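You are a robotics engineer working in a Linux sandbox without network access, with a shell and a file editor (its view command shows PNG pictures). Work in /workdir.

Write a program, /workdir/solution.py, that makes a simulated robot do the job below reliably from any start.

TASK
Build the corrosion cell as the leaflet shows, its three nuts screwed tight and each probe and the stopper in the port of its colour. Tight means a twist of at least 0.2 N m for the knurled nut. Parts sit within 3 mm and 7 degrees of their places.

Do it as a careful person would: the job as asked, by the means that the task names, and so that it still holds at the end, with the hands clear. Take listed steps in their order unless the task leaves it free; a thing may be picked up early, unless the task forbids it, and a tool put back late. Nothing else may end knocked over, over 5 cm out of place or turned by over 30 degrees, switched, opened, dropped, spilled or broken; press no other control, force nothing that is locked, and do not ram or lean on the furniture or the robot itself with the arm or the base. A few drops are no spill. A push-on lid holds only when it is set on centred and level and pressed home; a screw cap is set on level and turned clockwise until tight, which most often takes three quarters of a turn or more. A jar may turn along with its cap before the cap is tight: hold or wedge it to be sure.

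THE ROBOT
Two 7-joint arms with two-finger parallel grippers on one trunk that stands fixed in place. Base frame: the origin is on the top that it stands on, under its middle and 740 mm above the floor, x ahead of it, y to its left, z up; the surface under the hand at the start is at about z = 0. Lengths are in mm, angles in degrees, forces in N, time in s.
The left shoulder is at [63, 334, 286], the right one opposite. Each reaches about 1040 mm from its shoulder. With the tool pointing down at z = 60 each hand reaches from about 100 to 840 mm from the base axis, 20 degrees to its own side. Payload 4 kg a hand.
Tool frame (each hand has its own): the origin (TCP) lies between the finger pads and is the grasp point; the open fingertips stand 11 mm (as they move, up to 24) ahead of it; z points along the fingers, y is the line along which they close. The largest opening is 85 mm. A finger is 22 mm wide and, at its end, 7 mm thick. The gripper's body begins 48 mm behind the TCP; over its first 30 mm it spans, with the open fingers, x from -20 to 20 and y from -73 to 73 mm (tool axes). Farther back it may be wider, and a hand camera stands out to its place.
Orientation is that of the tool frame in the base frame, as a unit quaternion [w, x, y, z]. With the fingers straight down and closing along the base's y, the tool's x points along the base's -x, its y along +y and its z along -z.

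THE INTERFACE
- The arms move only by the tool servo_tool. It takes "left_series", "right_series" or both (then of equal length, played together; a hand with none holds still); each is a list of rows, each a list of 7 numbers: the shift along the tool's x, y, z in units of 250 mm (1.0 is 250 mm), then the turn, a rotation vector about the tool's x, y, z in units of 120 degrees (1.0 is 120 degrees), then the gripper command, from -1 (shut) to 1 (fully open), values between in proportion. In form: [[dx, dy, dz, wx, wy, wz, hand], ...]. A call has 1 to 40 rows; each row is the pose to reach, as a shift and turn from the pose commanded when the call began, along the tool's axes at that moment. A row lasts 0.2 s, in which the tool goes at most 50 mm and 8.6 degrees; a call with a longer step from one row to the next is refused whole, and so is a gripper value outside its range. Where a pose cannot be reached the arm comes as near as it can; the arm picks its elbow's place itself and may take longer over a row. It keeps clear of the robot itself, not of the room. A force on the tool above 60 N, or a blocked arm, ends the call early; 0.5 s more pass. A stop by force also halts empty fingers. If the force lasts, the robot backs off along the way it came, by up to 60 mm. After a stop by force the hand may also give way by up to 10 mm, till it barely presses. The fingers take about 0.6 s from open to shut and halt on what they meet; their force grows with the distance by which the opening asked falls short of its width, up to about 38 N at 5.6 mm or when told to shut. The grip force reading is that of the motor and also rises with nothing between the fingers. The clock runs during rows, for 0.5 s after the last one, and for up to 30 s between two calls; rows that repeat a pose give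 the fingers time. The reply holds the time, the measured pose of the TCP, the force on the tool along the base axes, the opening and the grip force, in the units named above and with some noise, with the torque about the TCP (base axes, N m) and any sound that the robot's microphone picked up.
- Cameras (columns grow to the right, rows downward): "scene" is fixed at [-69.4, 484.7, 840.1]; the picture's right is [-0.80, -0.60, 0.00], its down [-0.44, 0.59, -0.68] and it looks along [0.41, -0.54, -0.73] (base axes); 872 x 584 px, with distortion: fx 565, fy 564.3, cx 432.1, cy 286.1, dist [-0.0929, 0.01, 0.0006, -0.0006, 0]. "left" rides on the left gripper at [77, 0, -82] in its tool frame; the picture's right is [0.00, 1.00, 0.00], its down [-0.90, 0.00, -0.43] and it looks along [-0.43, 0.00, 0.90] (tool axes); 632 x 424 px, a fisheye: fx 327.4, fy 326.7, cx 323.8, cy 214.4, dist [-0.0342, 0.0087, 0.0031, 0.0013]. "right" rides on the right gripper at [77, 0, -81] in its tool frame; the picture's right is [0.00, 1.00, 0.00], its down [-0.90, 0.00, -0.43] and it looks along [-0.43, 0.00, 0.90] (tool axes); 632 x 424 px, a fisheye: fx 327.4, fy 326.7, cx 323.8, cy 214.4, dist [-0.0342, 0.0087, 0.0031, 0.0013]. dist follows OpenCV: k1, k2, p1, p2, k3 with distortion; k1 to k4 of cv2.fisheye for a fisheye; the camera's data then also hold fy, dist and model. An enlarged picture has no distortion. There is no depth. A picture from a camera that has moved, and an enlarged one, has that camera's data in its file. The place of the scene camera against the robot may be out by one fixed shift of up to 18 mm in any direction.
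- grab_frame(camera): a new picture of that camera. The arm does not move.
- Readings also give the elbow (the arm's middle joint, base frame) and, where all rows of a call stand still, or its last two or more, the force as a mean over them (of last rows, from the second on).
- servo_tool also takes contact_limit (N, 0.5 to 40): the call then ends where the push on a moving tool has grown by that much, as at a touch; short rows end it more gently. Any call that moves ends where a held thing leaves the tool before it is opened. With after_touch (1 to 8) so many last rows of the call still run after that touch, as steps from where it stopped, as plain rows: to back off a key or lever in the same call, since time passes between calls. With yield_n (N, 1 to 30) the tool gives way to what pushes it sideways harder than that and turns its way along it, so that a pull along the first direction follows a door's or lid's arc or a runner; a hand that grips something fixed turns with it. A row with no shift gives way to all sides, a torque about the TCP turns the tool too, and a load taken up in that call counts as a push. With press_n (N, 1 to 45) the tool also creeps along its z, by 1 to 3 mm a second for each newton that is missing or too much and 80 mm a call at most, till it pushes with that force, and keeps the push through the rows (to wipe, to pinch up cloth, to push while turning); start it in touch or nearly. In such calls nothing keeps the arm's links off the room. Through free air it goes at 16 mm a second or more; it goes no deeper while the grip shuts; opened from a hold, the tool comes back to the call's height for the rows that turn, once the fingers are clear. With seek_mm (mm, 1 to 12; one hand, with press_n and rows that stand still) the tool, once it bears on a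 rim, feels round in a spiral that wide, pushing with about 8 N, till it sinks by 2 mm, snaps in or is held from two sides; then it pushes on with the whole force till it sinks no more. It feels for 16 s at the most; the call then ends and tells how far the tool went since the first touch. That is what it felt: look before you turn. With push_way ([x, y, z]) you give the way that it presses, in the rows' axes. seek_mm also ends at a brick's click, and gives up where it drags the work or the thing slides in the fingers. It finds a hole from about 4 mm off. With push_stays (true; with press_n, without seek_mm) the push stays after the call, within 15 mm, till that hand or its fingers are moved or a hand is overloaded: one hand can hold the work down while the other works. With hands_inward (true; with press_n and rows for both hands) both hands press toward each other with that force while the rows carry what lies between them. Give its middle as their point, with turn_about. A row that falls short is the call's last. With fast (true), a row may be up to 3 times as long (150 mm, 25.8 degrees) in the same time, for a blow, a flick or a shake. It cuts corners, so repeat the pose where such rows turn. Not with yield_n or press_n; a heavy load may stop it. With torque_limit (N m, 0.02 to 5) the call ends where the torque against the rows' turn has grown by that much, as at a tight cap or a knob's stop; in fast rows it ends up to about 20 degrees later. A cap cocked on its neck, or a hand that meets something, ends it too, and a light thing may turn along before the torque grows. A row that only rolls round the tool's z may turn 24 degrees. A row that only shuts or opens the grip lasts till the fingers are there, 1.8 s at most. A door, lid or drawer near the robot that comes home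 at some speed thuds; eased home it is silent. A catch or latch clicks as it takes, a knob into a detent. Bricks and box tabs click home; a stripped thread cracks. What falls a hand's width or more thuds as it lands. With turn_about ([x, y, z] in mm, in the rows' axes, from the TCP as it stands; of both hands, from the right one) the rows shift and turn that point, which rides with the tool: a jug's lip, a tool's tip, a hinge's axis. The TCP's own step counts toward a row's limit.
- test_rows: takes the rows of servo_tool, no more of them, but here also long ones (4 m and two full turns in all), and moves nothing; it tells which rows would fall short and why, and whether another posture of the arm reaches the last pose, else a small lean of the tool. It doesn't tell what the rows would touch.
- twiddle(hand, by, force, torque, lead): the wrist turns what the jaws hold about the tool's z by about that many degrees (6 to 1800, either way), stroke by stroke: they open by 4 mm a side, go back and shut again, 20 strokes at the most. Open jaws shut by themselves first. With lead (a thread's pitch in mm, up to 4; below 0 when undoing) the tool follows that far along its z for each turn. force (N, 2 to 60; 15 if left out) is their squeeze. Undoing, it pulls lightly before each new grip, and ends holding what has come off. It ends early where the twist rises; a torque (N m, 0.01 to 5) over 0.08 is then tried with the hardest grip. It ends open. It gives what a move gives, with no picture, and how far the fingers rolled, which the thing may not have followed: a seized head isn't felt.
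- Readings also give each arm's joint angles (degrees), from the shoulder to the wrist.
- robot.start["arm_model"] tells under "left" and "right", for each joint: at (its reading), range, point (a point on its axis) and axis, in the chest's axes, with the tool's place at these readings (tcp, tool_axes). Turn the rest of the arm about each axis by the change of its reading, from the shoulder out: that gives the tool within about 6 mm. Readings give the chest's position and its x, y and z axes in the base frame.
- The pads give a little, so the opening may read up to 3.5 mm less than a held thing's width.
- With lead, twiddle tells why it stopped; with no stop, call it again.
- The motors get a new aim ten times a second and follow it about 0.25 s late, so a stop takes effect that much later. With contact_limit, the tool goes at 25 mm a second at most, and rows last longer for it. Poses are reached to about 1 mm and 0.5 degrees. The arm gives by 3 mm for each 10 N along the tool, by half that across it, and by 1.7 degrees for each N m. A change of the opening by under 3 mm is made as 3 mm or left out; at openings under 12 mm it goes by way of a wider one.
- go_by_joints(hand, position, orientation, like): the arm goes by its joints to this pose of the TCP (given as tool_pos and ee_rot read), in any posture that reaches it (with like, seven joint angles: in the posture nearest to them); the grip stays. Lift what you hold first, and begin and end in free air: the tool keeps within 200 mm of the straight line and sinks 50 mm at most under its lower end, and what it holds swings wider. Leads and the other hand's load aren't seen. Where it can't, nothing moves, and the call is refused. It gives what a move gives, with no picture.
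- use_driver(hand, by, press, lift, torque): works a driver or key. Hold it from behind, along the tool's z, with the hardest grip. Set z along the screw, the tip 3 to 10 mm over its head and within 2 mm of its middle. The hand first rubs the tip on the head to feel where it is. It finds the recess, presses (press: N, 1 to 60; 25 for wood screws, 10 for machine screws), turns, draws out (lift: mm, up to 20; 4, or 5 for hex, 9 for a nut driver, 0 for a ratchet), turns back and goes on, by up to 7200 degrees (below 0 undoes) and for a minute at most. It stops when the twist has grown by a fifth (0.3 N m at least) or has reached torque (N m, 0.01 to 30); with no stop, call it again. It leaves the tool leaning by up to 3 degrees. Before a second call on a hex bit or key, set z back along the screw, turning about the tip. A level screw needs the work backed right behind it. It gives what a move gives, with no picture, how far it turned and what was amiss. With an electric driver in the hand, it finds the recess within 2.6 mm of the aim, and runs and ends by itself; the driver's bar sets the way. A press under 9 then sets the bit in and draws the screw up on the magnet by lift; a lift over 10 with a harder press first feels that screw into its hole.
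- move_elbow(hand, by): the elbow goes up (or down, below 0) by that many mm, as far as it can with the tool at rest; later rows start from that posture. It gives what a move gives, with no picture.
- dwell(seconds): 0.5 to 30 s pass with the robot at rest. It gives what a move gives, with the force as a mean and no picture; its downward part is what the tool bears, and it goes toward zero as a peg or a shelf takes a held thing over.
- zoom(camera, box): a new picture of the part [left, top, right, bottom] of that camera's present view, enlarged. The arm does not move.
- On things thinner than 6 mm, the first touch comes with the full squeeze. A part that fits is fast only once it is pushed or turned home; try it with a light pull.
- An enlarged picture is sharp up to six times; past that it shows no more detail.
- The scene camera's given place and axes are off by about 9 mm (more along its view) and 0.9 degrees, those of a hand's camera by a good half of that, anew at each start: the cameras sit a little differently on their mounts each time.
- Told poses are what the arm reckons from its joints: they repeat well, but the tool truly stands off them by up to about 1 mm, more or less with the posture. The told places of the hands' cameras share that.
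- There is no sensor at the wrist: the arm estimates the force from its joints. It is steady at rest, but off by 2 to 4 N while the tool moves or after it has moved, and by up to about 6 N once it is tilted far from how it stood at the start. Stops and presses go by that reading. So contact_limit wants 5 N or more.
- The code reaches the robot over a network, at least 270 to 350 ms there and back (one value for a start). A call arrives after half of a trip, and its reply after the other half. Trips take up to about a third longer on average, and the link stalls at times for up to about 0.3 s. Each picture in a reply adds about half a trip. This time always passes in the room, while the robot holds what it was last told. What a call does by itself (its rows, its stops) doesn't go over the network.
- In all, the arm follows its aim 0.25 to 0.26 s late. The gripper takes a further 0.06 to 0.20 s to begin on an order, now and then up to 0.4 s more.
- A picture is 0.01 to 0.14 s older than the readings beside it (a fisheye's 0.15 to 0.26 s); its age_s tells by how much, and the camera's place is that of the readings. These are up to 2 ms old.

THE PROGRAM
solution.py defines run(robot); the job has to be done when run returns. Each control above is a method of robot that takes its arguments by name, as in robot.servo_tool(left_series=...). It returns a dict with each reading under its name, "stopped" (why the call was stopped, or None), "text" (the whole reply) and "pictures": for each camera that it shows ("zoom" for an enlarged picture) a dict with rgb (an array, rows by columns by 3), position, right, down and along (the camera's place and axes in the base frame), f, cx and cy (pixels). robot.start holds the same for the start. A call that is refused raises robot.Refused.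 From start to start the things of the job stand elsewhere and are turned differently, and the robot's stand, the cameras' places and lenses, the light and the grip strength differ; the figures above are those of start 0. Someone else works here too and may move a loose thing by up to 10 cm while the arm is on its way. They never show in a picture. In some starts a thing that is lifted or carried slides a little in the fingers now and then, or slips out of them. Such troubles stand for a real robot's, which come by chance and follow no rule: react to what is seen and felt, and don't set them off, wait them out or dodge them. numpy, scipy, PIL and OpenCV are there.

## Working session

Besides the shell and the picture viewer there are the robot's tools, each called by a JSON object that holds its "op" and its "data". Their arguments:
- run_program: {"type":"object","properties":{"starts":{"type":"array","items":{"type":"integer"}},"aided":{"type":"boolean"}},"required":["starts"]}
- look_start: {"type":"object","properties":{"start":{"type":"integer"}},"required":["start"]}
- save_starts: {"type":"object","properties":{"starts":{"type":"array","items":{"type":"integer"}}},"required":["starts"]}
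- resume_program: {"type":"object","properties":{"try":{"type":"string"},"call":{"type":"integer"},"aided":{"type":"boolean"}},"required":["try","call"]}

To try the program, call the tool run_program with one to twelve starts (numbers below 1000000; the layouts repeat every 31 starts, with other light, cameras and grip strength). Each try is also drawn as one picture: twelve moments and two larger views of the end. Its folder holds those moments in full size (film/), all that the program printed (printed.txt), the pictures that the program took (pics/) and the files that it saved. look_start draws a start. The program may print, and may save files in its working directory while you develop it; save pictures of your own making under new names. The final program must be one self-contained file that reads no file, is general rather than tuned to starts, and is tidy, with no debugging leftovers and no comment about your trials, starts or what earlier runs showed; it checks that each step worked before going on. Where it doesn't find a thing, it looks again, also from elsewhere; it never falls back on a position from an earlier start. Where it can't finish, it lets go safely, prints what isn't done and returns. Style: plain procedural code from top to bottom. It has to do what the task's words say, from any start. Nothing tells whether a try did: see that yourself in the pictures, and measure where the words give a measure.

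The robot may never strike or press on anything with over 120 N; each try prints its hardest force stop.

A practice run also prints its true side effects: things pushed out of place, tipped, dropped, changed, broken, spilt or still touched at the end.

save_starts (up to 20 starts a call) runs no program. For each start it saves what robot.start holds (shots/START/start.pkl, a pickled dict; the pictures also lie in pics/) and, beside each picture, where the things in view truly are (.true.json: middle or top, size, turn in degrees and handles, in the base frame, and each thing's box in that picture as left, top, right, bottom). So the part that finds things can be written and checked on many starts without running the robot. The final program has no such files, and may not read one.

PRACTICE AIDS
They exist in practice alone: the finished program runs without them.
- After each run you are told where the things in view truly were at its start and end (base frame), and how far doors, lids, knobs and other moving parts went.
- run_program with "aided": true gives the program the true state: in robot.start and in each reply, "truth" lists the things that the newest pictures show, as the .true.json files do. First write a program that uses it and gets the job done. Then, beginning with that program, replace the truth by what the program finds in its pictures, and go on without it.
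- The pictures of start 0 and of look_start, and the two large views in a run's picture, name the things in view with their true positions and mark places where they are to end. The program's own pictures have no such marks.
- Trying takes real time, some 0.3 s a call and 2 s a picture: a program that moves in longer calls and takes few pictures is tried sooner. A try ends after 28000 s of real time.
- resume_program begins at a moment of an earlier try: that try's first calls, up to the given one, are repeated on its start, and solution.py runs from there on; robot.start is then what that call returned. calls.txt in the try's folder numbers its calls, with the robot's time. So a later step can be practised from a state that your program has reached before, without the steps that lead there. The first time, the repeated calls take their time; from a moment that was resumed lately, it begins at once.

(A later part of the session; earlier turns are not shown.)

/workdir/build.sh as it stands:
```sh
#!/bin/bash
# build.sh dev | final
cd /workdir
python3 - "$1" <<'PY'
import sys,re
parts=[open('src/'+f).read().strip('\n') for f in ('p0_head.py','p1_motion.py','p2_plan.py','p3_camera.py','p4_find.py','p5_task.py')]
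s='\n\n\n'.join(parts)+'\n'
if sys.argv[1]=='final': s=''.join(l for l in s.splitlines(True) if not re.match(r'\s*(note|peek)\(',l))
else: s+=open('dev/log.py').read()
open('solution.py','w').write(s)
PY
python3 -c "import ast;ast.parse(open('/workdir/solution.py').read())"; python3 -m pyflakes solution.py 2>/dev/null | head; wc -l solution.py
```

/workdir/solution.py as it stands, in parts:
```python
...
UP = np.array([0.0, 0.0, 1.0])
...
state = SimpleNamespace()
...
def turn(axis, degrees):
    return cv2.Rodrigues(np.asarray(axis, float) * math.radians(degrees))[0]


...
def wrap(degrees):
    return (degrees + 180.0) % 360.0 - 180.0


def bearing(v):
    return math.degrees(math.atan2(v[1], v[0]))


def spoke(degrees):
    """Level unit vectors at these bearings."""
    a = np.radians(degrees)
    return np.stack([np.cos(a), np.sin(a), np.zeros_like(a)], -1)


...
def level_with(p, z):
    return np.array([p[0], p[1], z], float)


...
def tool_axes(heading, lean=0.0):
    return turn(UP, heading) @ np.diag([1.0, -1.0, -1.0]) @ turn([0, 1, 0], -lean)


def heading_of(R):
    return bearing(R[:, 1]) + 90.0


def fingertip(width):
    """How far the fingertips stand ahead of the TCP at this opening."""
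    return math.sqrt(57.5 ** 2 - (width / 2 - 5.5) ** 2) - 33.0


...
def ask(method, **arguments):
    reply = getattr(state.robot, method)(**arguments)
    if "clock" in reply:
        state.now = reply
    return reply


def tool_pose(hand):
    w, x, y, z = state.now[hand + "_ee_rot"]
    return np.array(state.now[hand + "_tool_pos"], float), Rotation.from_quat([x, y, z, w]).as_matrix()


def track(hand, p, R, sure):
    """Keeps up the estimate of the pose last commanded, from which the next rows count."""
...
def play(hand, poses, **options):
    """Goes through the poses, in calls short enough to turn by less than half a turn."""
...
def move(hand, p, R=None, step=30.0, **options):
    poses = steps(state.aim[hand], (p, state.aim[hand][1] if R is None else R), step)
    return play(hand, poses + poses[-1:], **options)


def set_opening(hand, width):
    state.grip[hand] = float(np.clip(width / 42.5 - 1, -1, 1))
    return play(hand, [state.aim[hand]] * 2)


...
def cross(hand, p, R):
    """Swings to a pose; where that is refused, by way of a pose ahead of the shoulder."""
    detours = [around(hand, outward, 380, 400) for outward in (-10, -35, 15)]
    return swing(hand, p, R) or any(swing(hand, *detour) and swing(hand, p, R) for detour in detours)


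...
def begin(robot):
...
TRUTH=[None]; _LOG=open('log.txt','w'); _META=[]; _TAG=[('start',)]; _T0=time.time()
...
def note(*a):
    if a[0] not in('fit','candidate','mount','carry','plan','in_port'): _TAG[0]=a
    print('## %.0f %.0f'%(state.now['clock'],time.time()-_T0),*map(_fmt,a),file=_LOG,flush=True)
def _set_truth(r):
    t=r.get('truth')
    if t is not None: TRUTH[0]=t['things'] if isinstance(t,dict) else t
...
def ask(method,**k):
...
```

{"op": "resume_program", "data": {"try": "025_start668", "call": 632, "aided": true}}

```text
start 668: the program ran to its end; ended at 1646 s after 34 calls; force stops 0; side effects: ec nut2 is still touched; picture: runs/027_start668/film.png
truly, at the start (base frame, mm): cell base middle [308.0, 95.0, 61.0], turned -99.0 degrees; polished sample disc middle [227.0, 461.0, 7.0], turned -123.0 degrees; masking cap middle [353.0, 458.0, 6.0], turned -111.0 degrees; cell tube middle [225.0, 312.0, 40.0], turned 12.0 degrees; cell lid middle [504.0, 349.0, 15.0], turned 10.0 degrees; graphite electrode middle [328.0, -91.0, 84.0], turned -162.0 degrees; graphite electrode middle [310.0, -202.0, 84.0], turned -162.0 degrees; gas tube middle [294.0, -155.0, 82.0], turned -162.0 degrees; temperature probe middle [359.0, -186.0, 88.0], turned -162.0 degrees; port stopper middle [279.0, -107.0, 105.0], turned -162.0 degrees; reference electrode middle [344.0, -139.0, 72.0], turned -162.0 degrees; knurled nut middle [125.0, 42.0, 8.0], turned -130.0 degrees; knurled nut middle [342.0, -342.0, 8.0], turned 9.0 degrees; knurled nut middle [157.0, -88.0, 8.0], turned 13.0 degrees; electrode holder middle [319.0, -147.0, 50.0], turned -72.0 degrees; leaflet middle [587.0, -74.0, 133.0], turned -84.0 degrees
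truly, at the end (base frame, mm): cell base middle [308.0, 95.0, 61.0], turned -99.0 degrees; polished sample disc middle [307.0, 95.0, 21.0], turned 126.0 degrees; masking cap middle [307.0, 96.0, 25.0], turned 168.0 degrees; cell tube middle [308.0, 96.0, 54.0], turned 22.0 degrees; cell lid middle [316.0, 94.0, 109.0], turned -99.0 degrees; graphite electrode middle [328.0, -91.0, 84.0], turned -162.0 degrees; graphite electrode middle [310.0, -202.0, 84.0], turned -162.0 degrees; gas tube middle [294.0, -155.0, 82.0], turned -162.0 degrees; temperature probe middle [359.0, -186.0, 88.0], turned -162.0 degrees; port stopper middle [279.0, -107.0, 105.0], turned -162.0 degrees; reference electrode middle [344.0, -139.0, 72.0], turned -162.0 degrees; knurled nut middle [274.0, 35.0, 112.0], turned -164.0 degrees; knurled nut middle [294.0, 163.0, 112.0], turned 70.0 degrees; knurled nut middle [376.0, 85.0, 112.0], turned -12.0 degrees; electrode holder middle [319.0, -147.0, 50.0], turned -72.0 degrees; leaflet middle [587.0, -74.0, 133.0], turned -84.0 degrees
start [([308.0, 95.0, 61.0], -99.0, 0), ([274.0, 35.0, 112.0], -165.0, 0), ([294.0, 163.0, 112.0], 70.0, 0), ([376.0, 85.0, 112.0], -12.0, 0)]
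stroke [-0.2, -0.16, -0.23] 20.8 26.5
stroke [-0.16, -0.06, -0.04] 21.0 26.5
E1 [([308.0, 95.0, 61.0], -99.0, 0), ([274.0, 35.0, 112.0], -164.0, 0), ([294.0, 163.0, 112.0], 70.0, 0), ([376.0, 85.0, 112.0], -12.0, 0)]
press 15 [374.8, 79.2, 144.1] [-4.5, -5.0, 16.1] [-0.09, 0.41, 0.02] None
E2 15 [([308.0, 95.0, 61.0], -99.0, 0), ([274.0, 35.0, 112.0], -164.0, 0), ([294.0, 163.0, 112.0], 70.0, 0), ([376.0, 85.0, 112.0], -12.0, 0)]
press 25 [374.5, 79.0, 143.9] [-4.4, -4.9, 25.2] [0.2, 0.34, 0.04] None
E2 25 [([308.0, 95.0, 61.0], -99.0, 0), ([274.0, 35.0, 112.0], -164.0, 0), ([294.0, 163.0, 112.0], 70.0, 0), ([376.0, 85.0, 112.0], -12.0, 0)]
press 35 [372.7, 74.4, 144.1] [-10.4, -10.1, 34.6] [0.01, 0.51, 0.27] None
E2 35 [([308.0, 95.0, 61.0], -99.0, 0), ([274.0, 35.0, 112.0], -164.0, 0), ([294.0, 163.0, 112.0], 70.0, 0), ([376.0, 85.0, 112.0], -12.0, 0)]
press 45 [373.2, 74.8, 143.9] [-9.6, -6.5, 45.5] [-0.09, 0.64, 0.48] None
E2 45 [([308.0, 95.0, 61.0], -99.0, 0), ([274.0, 35.0, 112.0], -164.0, 0), ([294.0, 163.0, 112.0], 70.0, 0), ([376.0, 85.0, 112.0], -12.0, 0)]
```

```bash
cd /workdir && cut -c1-330 runs/027_start668/log.txt
```

```text
   1 servo l [375.8, 83.5, 192.9] F [1.1, 1.5, 0.9] Tz -0.03 w 39.9 0.1 j [16, 23, -31, 104, 14, 56, 26]  
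   2 servo l [375.2, 84.2, 132.4] F [0.5, -1.7, 2.0] Tz 0.0 w 39.9 0.0 j [17, 28, -28, 110, 18, 46, 23] {'contact_limit': 12} 
   3 servo l [375.4, 84.7, 132.6] F [-1.4, 2.9, 4.0] Tz -0.07 w 26.5 20.7 j [17, 28, -28, 110, 18, 46, 22]  
   5 servo l [375.4, 84.6, 132.7] F [-3.4, 0.8, 2.7] Tz 0.03 w 26.5 20.9 j [18, 28, -28, 110, 18, 46, 22]  
   7 servo l [375.4, 84.6, 132.7] F [-1.0, 0.5, 1.9] Tz 0.01 w 39.9 0.1 j [18, 28, -28, 110, 18, 46, 23]  
   8 servo l [375.6, 84.2, 171.9] F [-0.2, 0.4, 2.0] Tz -0.07 w 39.9 0.0 j [16, 25, -30, 106, 15, 53, 25]  
   9 servo l [375.7, 84.1, 173.0] F [0.2, 0.8, 1.1] Tz -0.11 w 12.8 0.0 j [16, 25, -30, 106, 15, 53, 26]  
   10 servo l [375.7, 84.0, 150.4] F [0.6, 1.0, 3.5] Tz -0.02 w 12.8 0.0 j [22, 25, -21, 108, 12, 48, -1]  
   11 servo l [375.9, 83.5, 143.9] F [0.3, 1.2, 4.4] Tz -0.05 w 12.8 0.1 j [22, 26, -21, 109, 12, 48, -2] {'contact_limit': 6} ["stopped in row 6 (left hand): the force on the tool changed by as much as was asked; the commanded pose now lies on the row's line, as far along as the tool got"]
   12 servo l [374.8, 79.2, 144.1] F [-4.5, -5.0, 16.1] Tz 0.02 w 13.7 1.5 j [12, 29, -37, 108, 23, 50, 48] {'press_n': 15} 
   13 servo l [377.0, 88.4, 157.3] F [1.4, 0.6, 0.8] Tz -0.02 w 12.8 0.0 j [10, 28, -38, 108, 22, 52, 50]  
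   14 servo l [377.0, 88.4, 157.2] F [1.5, 0.6, 0.7] Tz -0.02 w 12.8 0.1 j [10, 28, -38, 108, 22, 52, 50]  
   15 servo l [375.3, 83.8, 151.2] F [-0.9, -0.6, 2.1] Tz 0.01 w 12.8 0.0 j [22, 25, -22, 108, 12, 49, -1]  
   16 servo l [375.0, 84.5, 144.0] F [-0.3, 1.0, 5.7] Tz 0.06 w 12.8 0.1 j [22, 26, -21, 109, 12, 48, -2] {'contact_limit': 6} 
   17 servo l [374.5, 79.0, 143.9] F [-4.4, -4.9, 25.2] Tz 0.04 w 13.7 2.2 j [12, 30, -38, 108, 23, 50, 48] {'press_n': 25} 
   18 servo l [376.1, 89.8, 152.8] F [1.1, -0.7, 1.1] Tz -0.01 w 12.8 0.1 j [10, 28, -38, 108, 22, 51, 50]  
   19 servo l [376.1, 89.7, 152.9] F [1.3, -0.5, 1.1] Tz -0.02 w 12.8 0.0 j [10, 28, -38, 108, 22, 51, 50]  
   20 servo l [375.5, 83.4, 150.8] F [1.4, 0.8, 1.4] Tz -0.01 w 12.8 0.0 j [22, 25, -22, 108, 12, 49, -2]  
   21 servo l [375.5, 83.9, 143.9] F [-0.4, 0.9, 3.0] Tz -0.06 w 12.8 0.0 j [22, 26, -22, 109, 13, 47, -2] {'contact_limit': 6} ["stopped in row 6 (left hand): the force on the tool changed by as much as was asked; the commanded pose now lies on the row's line, as far along as the tool got"]
   22 servo l [372.7, 74.4, 144.1] F [-10.4, -10.1, 34.6] Tz 0.27 w 14.7 3.9 j [12, 30, -38, 108, 23, 50, 47] {'press_n': 35} 
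   23 servo l [377.0, 85.5, 144.0] F [1.3, 1.1, 4.7] Tz -0.05 w 12.8 0.1 j [10, 30, -38, 108, 23, 50, 48]  ['stopped in row 3 (left hand): the held thing left the tool; the commanded pose is now the measured one']
   24 servo l [376.7, 85.3, 144.0] F [1.4, 0.8, 4.5] Tz -0.05 w 12.8 0.1 j [10, 30, -38, 108, 23, 50, 48]  
   25 servo l [375.5, 84.2, 150.5] F [1.3, 2.2, -0.2] Tz -0.05 w 12.8 0.0 j [22, 25, -22, 108, 12, 49, -2]  
   26 servo l [375.4, 84.4, 144.0] F [2.0, 1.2, 1.7] Tz -0.09 w 12.8 0.0 j [22, 26, -22, 109, 13, 47, -2] {'contact_limit': 6} ["stopped in row 5 (left hand): the force on the tool changed by as much as was asked; the commanded pose now lies on the row's line, as far along as the tool got"]
   27 servo l [373.2, 74.8, 143.9] F [-9.6, -6.5, 45.5] Tz 0.48 w 14.7 3.8 j [11, 30, -39, 108, 23, 50, 47] {'press_n': 45} 
   28 servo l [377.1, 85.9, 143.9] F [-1.4, 0.9, 4.1] Tz 0.02 w 12.8 0.2 j [10, 30, -39, 108, 23, 50, 48]  ['stopped in row 4 (left hand): the held thing left the tool; the commanded pose is now the measured one']
## 1645 1741 end
```

View /workdir/runs/027_start668/film.png

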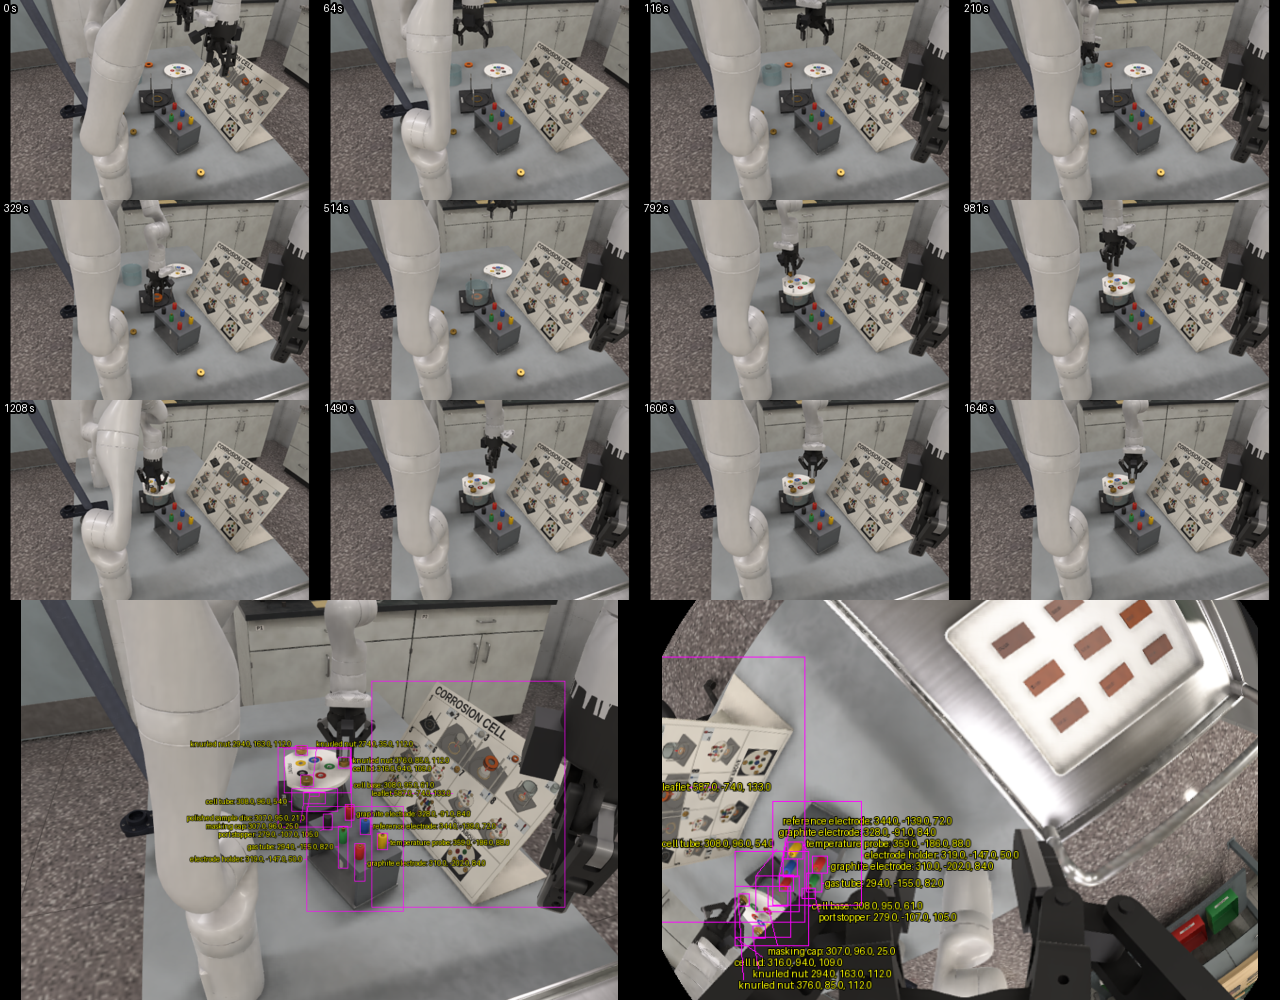

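```bash
cd /workdir && cat > dev/exp_press.py <<'E'

def yaws(label):
    r=state.robot.grab_frame(camera='scene'); _set_truth(r)
    out=[(t['centre'][0],t['yaw']) for t in TRUTH[0] if t['name'] in('knurled nut','cell base')]
    print(label,out)
def run(robot):
    _set_truth(robot.start); begin(robot); hand='left'
    state.grip[hand]=39.9/42.5-1
    try:
        p0,R=state.aim[hand]; R=tool_axes(heading_of(R)); c=np.array([375.5,84.2,0.])
        p=level_with(c,132.5)
        for grip in (0,1,0,1):
            set_opening(hand,38); move(hand,p+30*UP,R); move(hand,p+7*UP,R,step=4); set_opening(hand,0 if grip else 34)
            p1,R1=state.aim[hand]; out=[]
            for d in range(2,(15 if grip else 9),2):
                rows=[[0,0,1/250,0,0,0,state.grip[hand]]]+[[0,0,2/250,0,0,0,state.grip[hand]]]*3
                r=ask('servo_tool',left_series=rows); out.append((r['left_tool_pos'][2],r['left_wrist_force'][2]))
            print('grip' if grip else 'air',out)
            set_opening(hand,38); track(hand,p1,R1,False)
        move(hand,p+10*UP,R); move(hand,p,R,step=4)
        for tq in (0.2,0.3,0.5):
            r=ask('twiddle',hand=hand,by=90,force=60,torque=tq); print([l for l in r['text'].split('\n') if not l.startswith(('left_','right_','chest','clock','truth'))],r['left_torque'])
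            yaws('twiddle %g'%tq)
    except Exception:
        traceback.print_exc(file=_LOG); _LOG.flush(); print('CRASH')
    note('end')
E
./build.sh dev; cat dev/exp_press.py >> solution.py
```

```text
1886 solution.py
```

{"op": "resume_program", "data": {"try": "025_start668", "call": 632, "aided": true}}

```text
start 668: the program ran to its end; ended at 1684 s after 50 calls; force stops 0; side effects: none; picture: runs/028_start668/film.png
truly, at the start (base frame, mm): cell base middle [308.0, 95.0, 61.0], turned -99.0 degrees; polished sample disc middle [227.0, 461.0, 7.0], turned -123.0 degrees; masking cap middle [353.0, 458.0, 6.0], turned -111.0 degrees; cell tube middle [225.0, 312.0, 40.0], turned 12.0 degrees; cell lid middle [504.0, 349.0, 15.0], turned 10.0 degrees; graphite electrode middle [328.0, -91.0, 84.0], turned -162.0 degrees; graphite electrode middle [310.0, -202.0, 84.0], turned -162.0 degrees; gas tube middle [294.0, -155.0, 82.0], turned -162.0 degrees; temperature probe middle [359.0, -186.0, 88.0], turned -162.0 degrees; port stopper middle [279.0, -107.0, 105.0], turned -162.0 degrees; reference electrode middle [344.0, -139.0, 72.0], turned -162.0 degrees; knurled nut middle [125.0, 42.0, 8.0], turned -130.0 degrees; knurled nut middle [342.0, -342.0, 8.0], turned 9.0 degrees; knurled nut middle [157.0, -88.0, 8.0], turned 13.0 degrees; electrode holder middle [319.0, -147.0, 50.0], turned -72.0 degrees; leaflet middle [587.0, -74.0, 133.0], turned -84.0 degrees
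truly, at the end (base frame, mm): cell base middle [308.0, 95.0, 61.0], turned -99.0 degrees; polished sample disc middle [307.0, 95.0, 21.0], turned 126.0 degrees; masking cap middle [307.0, 96.0, 25.0], turned 168.0 degrees; cell tube middle [308.0, 95.0, 54.0], turned 22.0 degrees; cell lid middle [316.0, 94.0, 109.0], turned -99.0 degrees; graphite electrode middle [328.0, -91.0, 84.0], turned -162.0 degrees; graphite electrode middle [310.0, -202.0, 84.0], turned -162.0 degrees; gas tube middle [294.0, -155.0, 82.0], turned -162.0 degrees; temperature probe middle [359.0, -186.0, 88.0], turned -162.0 degrees; port stopper middle [279.0, -107.0, 105.0], turned -162.0 degrees; reference electrode middle [344.0, -139.0, 72.0], turned -162.0 degrees; knurled nut middle [274.0, 35.0, 112.0], turned -164.0 degrees; knurled nut middle [294.0, 163.0, 112.0], turned 70.0 degrees; knurled nut middle [376.0, 85.0, 112.0], turned -12.0 degrees; electrode holder middle [319.0, -147.0, 50.0], turned -72.0 degrees; leaflet middle [587.0, -74.0, 133.0], turned -84.0 degrees
air [(137.5, 2.3), (135.7, 3.1), (133.5, 4.0), (131.2, 4.3)]
grip [(140.0, 7.3), (139.9, 11.4), (138.4, 13.2), (136.6, 12.6), (134.8, 12.9), (132.8, 13.2), (130.4, 12.5)]
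air [(137.8, 2.2), (135.5, 2.5), (133.6, 2.2), (131.4, 2.4)]
grip [(139.4, 6.0), (139.4, 11.0), (137.9, 11.9), (136.5, 12.1), (134.1, 12.4), (132.6, 12.9), (130.0, 12.7)]
['fingers rolled: 22.0', 'strokes: 2', 'stopped: the twist at the wrist rose to the torque asked for'] [-0.29, 0.26, 0.09]
twiddle 0.2 [(308.0, -99.0), (274.0, -164.0), (294.0, 70.0), (376.0, -12.0)]
['fingers rolled: 90.0', 'strokes: 2'] [-0.22, -0.05, -0.09]
twiddle 0.3 [(308.0, -99.0), (274.0, -164.0), (294.0, 70.0), (376.0, -12.0)]
['fingers rolled: 90.0', 'strokes: 2'] [-0.22, -0.06, -0.03]
twiddle 0.5 [(308.0, -99.0), (274.0, -164.0), (294.0, 70.0), (376.0, -12.0)]
```

```bash
cd /workdir && cat > dev/exp_press.py <<'E'

def yaws(label):
    r=state.robot.grab_frame(camera='scene'); _set_truth(r)
    out=[(t['centre'][:2],t['yaw']) for t in TRUTH[0] if t['name'] in('knurled nut','cell base')]
    print(label,out)
def run(robot):
    _set_truth(robot.start); begin(robot); hand='left'
    state.grip[hand]=39.9/42.5-1
    try:
        c=np.array([375.5,84.2,119.5]); d=spoke(bearing(np.array([308,95.,0])-c)); u=np.cross(UP,d)
        R=turn(np.cross(UP,u),12)@tool_axes(bearing(-d))
        p=c+12.85*u-R[:,2]*fingertip(0)-7*d+3.5*u
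        set_opening(hand,0)
        for force,drag in ((45,8),(45,14),(45,20),(45,26),(45,32)):
            move(hand,p+25*UP,R); move(hand,p+5*UP,R,step=5); r=move(hand,p-3*UP,R,step=2,contact_limit=6)
            p1,R1=state.aim[hand]; t0=tool_pose(hand)[0]
            r=play(hand,[(p1,R1)]*6+[(p1+s*d,R1) for s in np.arange(2,drag+1,2)]+[(p1+drag*d,R1)]*2,press_n=force,push_way=(R.T@-UP).tolist())
            print('press',force,drag,'touch',(t0-p).round(1),'went',((tool_pose(hand)[0]-t0)@np.array([d,u,UP]).T).round(1),'F',(np.array(r['left_wrist_force'])@np.array([d,u,UP]).T).round(1),r['left_width'],r['stopped'])
            ask('servo_tool',left_series=[[*(R.T@(-0.7*drag*d+4*UP)/250),0,0,0,-1],[*(R.T@(-0.7*drag*d+20*UP)/250),0,0,0,-1],[*(R.T@(-0.7*drag*d+40*UP)/250),0,0,0,-1]]); track(hand,p,R,False)
            yaws('   ')
    except Exception:
        traceback.print_exc(file=_LOG); _LOG.flush(); print('CRASH')
    note('end')
E
./build.sh dev; cat dev/exp_press.py >> solution.py
```

```text
1886 solution.py
```

{"op": "resume_program", "data": {"try": "025_start668", "call": 632, "aided": true}}

```text
start 668: the program ran to its end; ended at 1636 s after 31 calls; force stops 0; side effects: none; picture: runs/029_start668/film.png
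truly, at the start (base frame, mm): cell base middle [308.0, 95.0, 61.0], turned -99.0 degrees; polished sample disc middle [227.0, 461.0, 7.0], turned -123.0 degrees; masking cap middle [353.0, 458.0, 6.0], turned -111.0 degrees; cell tube middle [225.0, 312.0, 40.0], turned 12.0 degrees; cell lid middle [504.0, 349.0, 15.0], turned 10.0 degrees; graphite electrode middle [328.0, -91.0, 84.0], turned -162.0 degrees; graphite electrode middle [310.0, -202.0, 84.0], turned -162.0 degrees; gas tube middle [294.0, -155.0, 82.0], turned -162.0 degrees; temperature probe middle [359.0, -186.0, 88.0], turned -162.0 degrees; port stopper middle [279.0, -107.0, 105.0], turned -162.0 degrees; reference electrode middle [344.0, -139.0, 72.0], turned -162.0 degrees; knurled nut middle [125.0, 42.0, 8.0], turned -130.0 degrees; knurled nut middle [342.0, -342.0, 8.0], turned 9.0 degrees; knurled nut middle [157.0, -88.0, 8.0], turned 13.0 degrees; electrode holder middle [319.0, -147.0, 50.0], turned -72.0 degrees; leaflet middle [587.0, -74.0, 133.0], turned -84.0 degrees
truly, at the end (base frame, mm): cell base middle [308.0, 96.0, 61.0], turned -98.0 degrees; polished sample disc middle [308.0, 96.0, 21.0], turned 126.0 degrees; masking cap middle [308.0, 96.0, 25.0], turned 168.0 degrees; cell tube middle [309.0, 96.0, 54.0], turned 22.0 degrees; cell lid middle [316.0, 95.0, 109.0], turned -98.0 degrees; graphite electrode middle [328.0, -91.0, 84.0], turned -162.0 degrees; graphite electrode middle [310.0, -202.0, 84.0], turned -162.0 degrees; gas tube middle [294.0, -155.0, 82.0], turned -162.0 degrees; temperature probe middle [359.0, -186.0, 88.0], turned -162.0 degrees; port stopper middle [279.0, -107.0, 105.0], turned -162.0 degrees; reference electrode middle [344.0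, -139.0, 72.0], turned -162.0 degrees; knurled nut middle [275.0, 35.0, 112.0], turned -164.0 degrees; knurled nut middle [294.0, 163.0, 112.0], turned 71.0 degrees; knurled nut middle [376.0, 85.0, 112.0], turned -11.0 degrees; electrode holder middle [319.0, -147.0, 50.0], turned -72.0 degrees; leaflet middle [587.0, -74.0, 133.0], turned -84.0 degrees
press 45 8 touch [ 0.6 -1.1 -1.5] went [ 0.4  1.1 -5.8] F [-6.3 -1.6 44.6] 0.0 None
    [([308.0, 95.0], -99.0), ([274.0, 35.0], -164.0), ([294.0, 163.0], 70.0), ([376.0, 85.0], -12.0)]
press 45 14 touch [ 0.3 -1.5 -1.6] went [ 1.2  0.7 -5.6] F [-13.8  -2.9  44.1] 0.0 None
    [([308.0, 95.0], -99.0), ([274.0, 35.0], -164.0), ([294.0, 163.0], 70.0), ([376.0, 85.0], -12.0)]
press 45 20 touch [-0.2 -1.1 -1.6] went [ 2.2  1.8 -5.8] F [-24.   -1.2  44.7] 0.0 None
    [([308.0, 95.0], -99.0), ([274.0, 35.0], -164.0), ([294.0, 163.0], 70.0), ([376.0, 85.0], -12.0)]
press 45 26 touch [ 0.9 -1.  -1.4] went [ 17.7   4.8 -13.9] F [-10.1   4.2  34.1] 0.0 None
    [([308.0, 95.0], -99.0), ([275.0, 35.0], -164.0), ([294.0, 163.0], 70.0), ([376.0, 85.0], -12.0)]
press 45 32 touch [-0.3 -0.8 -1.6] went [ 18.6   4.5 -13.6] F [-16.5  -0.4  44.3] 0.0 None
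    [([308.0, 96.0], -98.0), ([275.0, 35.0], -164.0), ([294.0, 163.0], 71.0), ([376.0, 85.0], -11.0)]
```

```bash
cd /workdir && cat > dev/exp_press.py <<'E'

def yaws(label):
    r=state.robot.grab_frame(camera='scene'); _set_truth(r)
    out=[(t['centre'],t['yaw'],t['tilt']) for t in TRUTH[0] if t['name'] in('knurled nut','cell base')]
    print(label,out)
def snap(k):
    r=state.robot.zoom(camera='left',box=[220,230,420,364]); cv2.imwrite('z%s.png'%k,r['pictures']['zoom']['rgb'][...,::-1])
def run(robot):
    _set_truth(robot.start); begin(robot); hand='left'
    state.grip[hand]=39.9/42.5-1
    try:
        c=np.array([375.5,84.2,119.5]); d=spoke(bearing(np.array([308,95.,0])-c)); u=np.cross(UP,d)
        R=turn(np.cross(UP,u),12)@tool_axes(bearing(-d))
        set_opening(hand,0); B=np.array([d,u,UP]).T
        for k,off in enumerate((3.5,0,-3.0)):
            p=c+12.85*u-R[:,2]*fingertip(0)+off*u
            move(hand,p+25*UP,R); move(hand,p+5*UP,R,step=5); r=move(hand,p-3*UP,R,step=2,contact_limit=6)
            p1,R1=state.aim[hand]; t0=tool_pose(hand)[0]; snap('%da'%k)
            for force in (15,30,45):
                r=ask('servo_tool',left_series=[[0,0,0,0,0,0,-1]]*6,press_n=force,push_way=(R.T@-UP).tolist())
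                print('press',off,force,'touch',((t0-p)@B).round(1),'went',((tool_pose(hand)[0]-t0)@B).round(1),'F',(np.array(r['left_wrist_force'])@B).round(1),r['left_width'],r['stopped'])
            snap('%db'%k); yaws('')
            ask('servo_tool',left_series=[[*(R.T@(z*UP)/250),0,0,0,-1] for z in (5,20,40)]); track(hand,p,R,False)
    except Exception:
        traceback.print_exc(file=_LOG); _LOG.flush(); print('CRASH')
    note('end')
E
./build.sh dev; cat dev/exp_press.py >> solution.py
```

```text
1886 solution.py
```

{"op": "resume_program", "data": {"try": "025_start668", "call": 632, "aided": true}}

```text
start 668: the program ran to its end; ended at 1621 s after 31 calls; force stops 0; side effects: none; picture: runs/030_start668/film.png
truly, at the start (base frame, mm): cell base middle [308.0, 95.0, 61.0], turned -99.0 degrees; polished sample disc middle [227.0, 461.0, 7.0], turned -123.0 degrees; masking cap middle [353.0, 458.0, 6.0], turned -111.0 degrees; cell tube middle [225.0, 312.0, 40.0], turned 12.0 degrees; cell lid middle [504.0, 349.0, 15.0], turned 10.0 degrees; graphite electrode middle [328.0, -91.0, 84.0], turned -162.0 degrees; graphite electrode middle [310.0, -202.0, 84.0], turned -162.0 degrees; gas tube middle [294.0, -155.0, 82.0], turned -162.0 degrees; temperature probe middle [359.0, -186.0, 88.0], turned -162.0 degrees; port stopper middle [279.0, -107.0, 105.0], turned -162.0 degrees; reference electrode middle [344.0, -139.0, 72.0], turned -162.0 degrees; knurled nut middle [125.0, 42.0, 8.0], turned -130.0 degrees; knurled nut middle [342.0, -342.0, 8.0], turned 9.0 degrees; knurled nut middle [157.0, -88.0, 8.0], turned 13.0 degrees; electrode holder middle [319.0, -147.0, 50.0], turned -72.0 degrees; leaflet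 middle [587.0, -74.0, 133.0], turned -84.0 degrees
truly, at the end (base frame, mm): cell base middle [308.0, 95.0, 61.0], turned -99.0 degrees; polished sample disc middle [307.0, 95.0, 21.0], turned 126.0 degrees; masking cap middle [307.0, 96.0, 25.0], turned 168.0 degrees; cell tube middle [308.0, 96.0, 54.0], turned 22.0 degrees; cell lid middle [316.0, 94.0, 109.0], turned -99.0 degrees; graphite electrode middle [328.0, -91.0, 84.0], turned -162.0 degrees; graphite electrode middle [310.0, -202.0, 84.0], turned -162.0 degrees; gas tube middle [294.0, -155.0, 82.0], turned -162.0 degrees; temperature probe middle [359.0, -186.0, 88.0], turned -162.0 degrees; port stopper middle [279.0, -107.0, 105.0], turned -162.0 degrees; reference electrode middle [344.0, -139.0, 72.0], turned -162.0 degrees; knurled nut middle [274.0, 35.0, 112.0], turned -164.0 degrees; knurled nut middle [294.0, 163.0, 112.0], turned 70.0 degrees; knurled nut middle [376.0, 85.0, 112.0], turned -11.0 degrees; electrode holder middle [319.0, -147.0, 50.0], turned -72.0 degrees; leaflet middle [587.0, -74.0, 133.0], turned -84.0 degrees
press 3.5 15 touch [-0.2  1.  -1.6] went [-0.7  1.1 -5.7] F [ 1.1  1.1 15.1] 0.0 None
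press 3.5 30 touch [-0.2  1.  -1.6] went [-0.7  1.1 -5.7] F [ 4.4 -1.  30.1] 0.0 None
press 3.5 45 touch [-0.2  1.  -1.6] went [-0.7  1.2 -5.8] F [ 7.6 -3.  44.9] 0.0 None
 [([308.0, 95.0, 61.0], -99.0, 0), ([274.0, 35.0, 112.0], -164.0, 0), ([294.0, 163.0, 112.0], 70.0, 0), ([376.0, 85.0, 112.0], -12.0, 0)]
press 0 15 touch [-0.1  0.2 -0.4] went [-0.1  0.1 -0.3] F [ 1.1 -2.2 15.3] 0.0 None
press 0 30 touch [-0.1  0.2 -0.4] went [-0.1  0.2 -0.5] F [ 4.1 -4.4 30.6] 0.0 None
press 0 45 touch [-0.1  0.2 -0.4] went [-0.   0.3 -0.5] F [ 6.5 -6.3 45.3] 0.0 None
 [([308.0, 95.0, 61.0], -99.0, 0), ([274.0, 35.0, 112.0], -164.0, 0), ([294.0, 163.0, 112.0], 70.0, 0), ([376.0, 85.0, 112.0], -12.0, 0)]
press -3.0 15 touch [-0.1  0.6 -0.2] went [-0.4  0.4 -0.3] F [ 2.1 -1.  14. ] 0.0 None
press -3.0 30 touch [-0.1  0.6 -0.2] went [-0.6  0.4 -0.2] F [ 3.9 -1.7 28.4] 0.0 None
press -3.0 45 touch [-0.1  0.6 -0.2] went [-0.6  0.5 -0.3] F [ 7.4 -3.9 45.2] 0.0 None
 [([308.0, 95.0, 61.0], -99.0, 0), ([274.0, 35.0, 112.0], -164.0, 0), ([294.0, 163.0, 112.0], 70.0, 0), ([376.0, 85.0, 112.0], -11.0, 0)]
```

```bash
cd /workdir && cat > dev/exp_press.py <<'E'

def yaws(label):
    r=state.robot.grab_frame(camera='scene'); _set_truth(r)
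    out=[(t['centre'],t['yaw'],t['tilt']) for t in TRUTH[0] if t['name'] in('knurled nut','cell base') and t['centre'][0]>300]
    print(label,out)
def run(robot):
    _set_truth(robot.start); begin(robot); hand='left'
    state.grip[hand]=39.9/42.5-1
    try:
        c=np.array([375.5,84.2,119.5]); d=spoke(bearing(np.array([308,95.,0])-c)); u=np.cross(UP,d); B=np.array([d,u,UP]).T
        R0=tool_axes(bearing(-d)); g=level_with(c,132.5)
        move(hand,g+40*UP,R0); move(hand,g,R0,step=5); set_opening(hand,0); move(hand,g,R0@turn(UP,-50)); set_opening(hand,40); move(hand,g+40*UP,R0); yaws('loosened')
        R=turn(np.cross(UP,u),10)@R0
        p=c+12.85*u-R[:,2]*fingertip(0)-7*d-1*u
        set_opening(hand,0)
        for force,drag in ((10,14),(10,14),(20,20),(20,20),(30,26),(30,26),(45,30),(45,30)):
            move(hand,p+25*UP,R); move(hand,p+5*UP,R,step=5); r=move(hand,p-3*UP,R,step=2,contact_limit=6)
            p1,R1=state.aim[hand]; t0=tool_pose(hand)[0]
            r=play(hand,[(p1,R1)]*5+[(p1+s*d,R1) for s in np.arange(2,drag+1,2)]+[(p1+drag*d,R1)]*2,press_n=force,push_way=(R.T@-UP).tolist())
            print('press',force,drag,'touch',((t0-p)@B).round(1),'went',((tool_pose(hand)[0]-t0)@B).round(1),'F',(np.array(r['left_wrist_force'])@B).round(1),r['left_width'],r['stopped'])
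            slack=drag-(tool_pose(hand)[0]-t0)@d
            ask('servo_tool',left_series=[[*(R.T@(-slack*d+z*UP)/250),0,0,0,-1] for z in (2,20,40)]); track(hand,p,R,False)
            yaws('   ')
    except Exception:
        traceback.print_exc(file=_LOG); _LOG.flush(); print('CRASH')
    note('end')
E
./build.sh dev; cat dev/exp_press.py >> solution.py
```

```text
1886 solution.py
```

{"op": "resume_program", "data": {"try": "025_start668", "call": 632, "aided": true}}

```text
start 668: the program ran to its end; ended at 1681 s after 56 calls; force stops 0; side effects: none; picture: runs/031_start668/film.png
truly, at the start (base frame, mm): cell base middle [308.0, 95.0, 61.0], turned -99.0 degrees; polished sample disc middle [227.0, 461.0, 7.0], turned -123.0 degrees; masking cap middle [353.0, 458.0, 6.0], turned -111.0 degrees; cell tube middle [225.0, 312.0, 40.0], turned 12.0 degrees; cell lid middle [504.0, 349.0, 15.0], turned 10.0 degrees; graphite electrode middle [328.0, -91.0, 84.0], turned -162.0 degrees; graphite electrode middle [310.0, -202.0, 84.0], turned -162.0 degrees; gas tube middle [294.0, -155.0, 82.0], turned -162.0 degrees; temperature probe middle [359.0, -186.0, 88.0], turned -162.0 degrees; port stopper middle [279.0, -107.0, 105.0], turned -162.0 degrees; reference electrode middle [344.0, -139.0, 72.0], turned -162.0 degrees; knurled nut middle [125.0, 42.0, 8.0], turned -130.0 degrees; knurled nut middle [342.0, -342.0, 8.0], turned 9.0 degrees; knurled nut middle [157.0, -88.0, 8.0], turned 13.0 degrees; electrode holder middle [319.0, -147.0, 50.0], turned -72.0 degrees; leaflet middle [587.0, -74.0, 133.0], turned -84.0 degrees
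truly, at the end (base frame, mm): cell base middle [308.0, 95.0, 61.0], turned -99.0 degrees; polished sample disc middle [307.0, 95.0, 21.0], turned 126.0 degrees; masking cap middle [307.0, 96.0, 25.0], turned 168.0 degrees; cell tube middle [308.0, 96.0, 54.0], turned 22.0 degrees; cell lid middle [316.0, 94.0, 109.0], turned -99.0 degrees; graphite electrode middle [328.0, -91.0, 84.0], turned -162.0 degrees; graphite electrode middle [310.0, -202.0, 84.0], turned -162.0 degrees; gas tube middle [294.0, -155.0, 82.0], turned -162.0 degrees; temperature probe middle [359.0, -186.0, 88.0], turned -162.0 degrees; port stopper middle [279.0, -107.0, 105.0], turned -162.0 degrees; reference electrode middle [344.0, -139.0, 72.0], turned -162.0 degrees; knurled nut middle [274.0, 35.0, 112.0], turned -164.0 degrees; knurled nut middle [294.0, 163.0, 112.0], turned 70.0 degrees; knurled nut middle [376.0, 85.0, 112.0], turned -14.0 degrees; electrode holder middle [319.0, -147.0, 50.0], turned -72.0 degrees; leaflet middle [587.0, -74.0, 133.0], turned -84.0 degrees
loosened [([308.0, 95.0, 61.0], -99.0, 0), ([376.0, 85.0, 112.0], -12.0, 0)]
press 10 14 touch [-0.5  0.5 -0.5] went [11.7  0.1 -0.2] F [-5.2 -0.4  9.2] 0.0 None
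    [([308.0, 95.0, 61.0], -99.0, 0), ([376.0, 85.0, 112.0], -12.0, 0)]
press 10 14 touch [-0.4  0.8 -0.6] went [12.  -0.1  0.1] F [-3.2  0.8  9.3] 0.0 None
    [([308.0, 95.0, 61.0], -99.0, 0), ([376.0, 85.0, 112.0], -12.0, 0)]
press 20 20 touch [-0.2  0.5 -0.5] went [11.9  1.5 -0.2] F [-12.2   1.7  20. ] 0.0 None
    [([308.0, 95.0, 61.0], -99.0, 0), ([376.0, 85.0, 112.0], -12.0, 0)]
press 20 20 touch [-0.5  0.1 -0.5] went [10.8  1.9 -0.4] F [-13.   -0.5  19.5] 0.0 None
    [([308.0, 95.0, 61.0], -99.0, 0), ([376.0, 85.0, 112.0], -11.0, 0)]
press 30 26 touch [ 0.2  0.7 -0.5] went [10.9  2.  -0.3] F [-21.1  -2.1  29.5] 0.0 None
    [([308.0, 95.0, 61.0], -99.0, 0), ([376.0, 85.0, 112.0], -12.0, 0)]
press 30 26 touch [ 0.2  0.8 -0.6] went [12.2  2.  -0.2] F [-18.8  -2.1  30.1] 0.0 None
    [([308.0, 95.0, 61.0], -99.0, 0), ([376.0, 85.0, 112.0], -13.0, 0)]
press 45 30 touch [-0.   0.5 -0.6] went [7.6 1.4 0.1] F [-29.2  -5.   44.3] 0.0 None
    [([308.0, 95.0, 61.0], -99.0, 0), ([376.0, 85.0, 112.0], -13.0, 0)]
press 45 30 touch [-0.7  0.7 -0.7] went [8.4 1.7 0. ] F [-29.2  -5.9  43.6] 0.0 None
    [([308.0, 95.0, 61.0], -99.0, 0), ([376.0, 85.0, 112.0], -14.0, 0)]
```

```bash
cd /workdir && cat > dev/exp_press.py <<'E'

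def yaw():
    r=state.robot.grab_frame(camera='scene'); _set_truth(r)
    return [t['yaw'] for t in TRUTH[0] if t['name']=='knurled nut' and t['centre'][0]>350][0]
def run(robot):
    _set_truth(robot.start); begin(robot); hand='left'
    state.grip[hand]=39.9/42.5-1
    try:
        c=np.array([375.5,84.2,119.5]); d=spoke(bearing(np.array([308,95.,0])-c)); u=np.cross(UP,d); B=np.array([d,u,UP]).T
        R0=tool_axes(bearing(-d)); g=level_with(c,132.5)
        move(hand,g+40*UP,R0); move(hand,g,R0,step=5)
        for k in range(8):
            set_opening(hand,38); move(hand,g,R0@turn(UP,40)); set_opening(hand,0); move(hand,g,R0); r=move(hand,g,R0@turn(UP,-40)); y=yaw(); print('ccw',y,r['left_torque'],r['left_width'],r['left_grasp_force'])
            if wrap(y+12)>25: break
        set_opening(hand,40); move(hand,g+40*UP,R0)
        R=turn(np.cross(UP,u),10)@R0
        p=c+12.85*u-R[:,2]*fingertip(0)-7*d-1*u
        set_opening(hand,0)
        for force,drag in ((10,14),(10,14),(20,20),(20,20),(30,26),(30,26),(45,36),(45,36)):
            if wrap(y+12)<25: break
            move(hand,p+25*UP,R); move(hand,p+5*UP,R,step=5); r=move(hand,p-3*UP,R,step=2,contact_limit=6)
            p1,R1=state.aim[hand]; t0=tool_pose(hand)[0]
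            r=play(hand,[(p1,R1)]*4+[(p1+s*d,R1) for s in np.arange(2,drag+1,2)]+[(p1+drag*d,R1)]*2,press_n=force,push_way=(R.T@-UP).tolist())
            print('press',force,drag,'went',((tool_pose(hand)[0]-t0)@B).round(1),'F',(np.array(r['left_wrist_force'])@B).round(1),r['stopped'],end=' ')
            slack=drag-(tool_pose(hand)[0]-t0)@d
            ask('servo_tool',left_series=[[*(R.T@(-slack*d+z*UP)/250),0,0,0,-1] for z in (2,20,40)]); track(hand,p,R,False)
            print(yaw())
    except Exception:
        traceback.print_exc(file=_LOG); _LOG.flush(); print('CRASH')
    note('end')
E
./build.sh dev; cat dev/exp_press.py >> solution.py
```

```text
1886 solution.py
```

{"op": "resume_program", "data": {"try": "025_start668", "call": 632, "aided": true}}

```text
start 668: the program ran to its end; ended at 1674 s after 53 calls; force stops 0; side effects: none; picture: runs/032_start668/film.png
truly, at the start (base frame, mm): cell base middle [308.0, 95.0, 61.0], turned -99.0 degrees; polished sample disc middle [227.0, 461.0, 7.0], turned -123.0 degrees; masking cap middle [353.0, 458.0, 6.0], turned -111.0 degrees; cell tube middle [225.0, 312.0, 40.0], turned 12.0 degrees; cell lid middle [504.0, 349.0, 15.0], turned 10.0 degrees; graphite electrode middle [328.0, -91.0, 84.0], turned -162.0 degrees; graphite electrode middle [310.0, -202.0, 84.0], turned -162.0 degrees; gas tube middle [294.0, -155.0, 82.0], turned -162.0 degrees; temperature probe middle [359.0, -186.0, 88.0], turned -162.0 degrees; port stopper middle [279.0, -107.0, 105.0], turned -162.0 degrees; reference electrode middle [344.0, -139.0, 72.0], turned -162.0 degrees; knurled nut middle [125.0, 42.0, 8.0], turned -130.0 degrees; knurled nut middle [342.0, -342.0, 8.0], turned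 9.0 degrees; knurled nut middle [157.0, -88.0, 8.0], turned 13.0 degrees; electrode holder middle [319.0, -147.0, 50.0], turned -72.0 degrees; leaflet middle [587.0, -74.0, 133.0], turned -84.0 degrees
truly, at the end (base frame, mm): cell base middle [308.0, 95.0, 61.0], turned -99.0 degrees; polished sample disc middle [307.0, 95.0, 21.0], turned 126.0 degrees; masking cap middle [307.0, 96.0, 25.0], turned 168.0 degrees; cell tube middle [308.0, 95.0, 54.0], turned 22.0 degrees; cell lid middle [316.0, 94.0, 109.0], turned -99.0 degrees; graphite electrode middle [328.0, -91.0, 84.0], turned -162.0 degrees; graphite electrode middle [310.0, -202.0, 84.0], turned -162.0 degrees; gas tube middle [294.0, -155.0, 82.0], turned -162.0 degrees; temperature probe middle [359.0, -186.0, 88.0], turned -162.0 degrees; port stopper middle [279.0, -107.0, 105.0], turned -162.0 degrees; reference electrode middle [344.0, -139.0, 72.0], turned -162.0 degrees; knurled nut middle [274.0, 35.0, 112.0], turned -164.0 degrees; knurled nut middle [294.0, 163.0, 112.0], turned 70.0 degrees; knurled nut middle [376.0, 85.0, 112.0], turned -9.0 degrees; electrode holder middle [319.0, -147.0, 50.0], turned -72.0 degrees; leaflet middle [587.0, -74.0, 133.0], turned -84.0 degrees
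ccw -12.0 [0.04, 0.15, -0.17] 26.5 20.7
ccw -12.0 [-0.15, 0.06, 0.03] 26.5 20.6
ccw -11.0 [0.02, 0.26, -0.1] 26.9 21.1
ccw -11.0 [-0.43, 0.29, -0.15] 26.9 21.1
ccw -10.0 [-0.18, 0.02, 0.02] 26.9 20.6
ccw -10.0 [-0.02, 0.03, 0.04] 26.9 20.5
ccw -10.0 [-0.01, -0.08, -0.03] 26.9 21.0
ccw -9.0 [-0.38, 0.13, 0.08] 26.9 20.5
```

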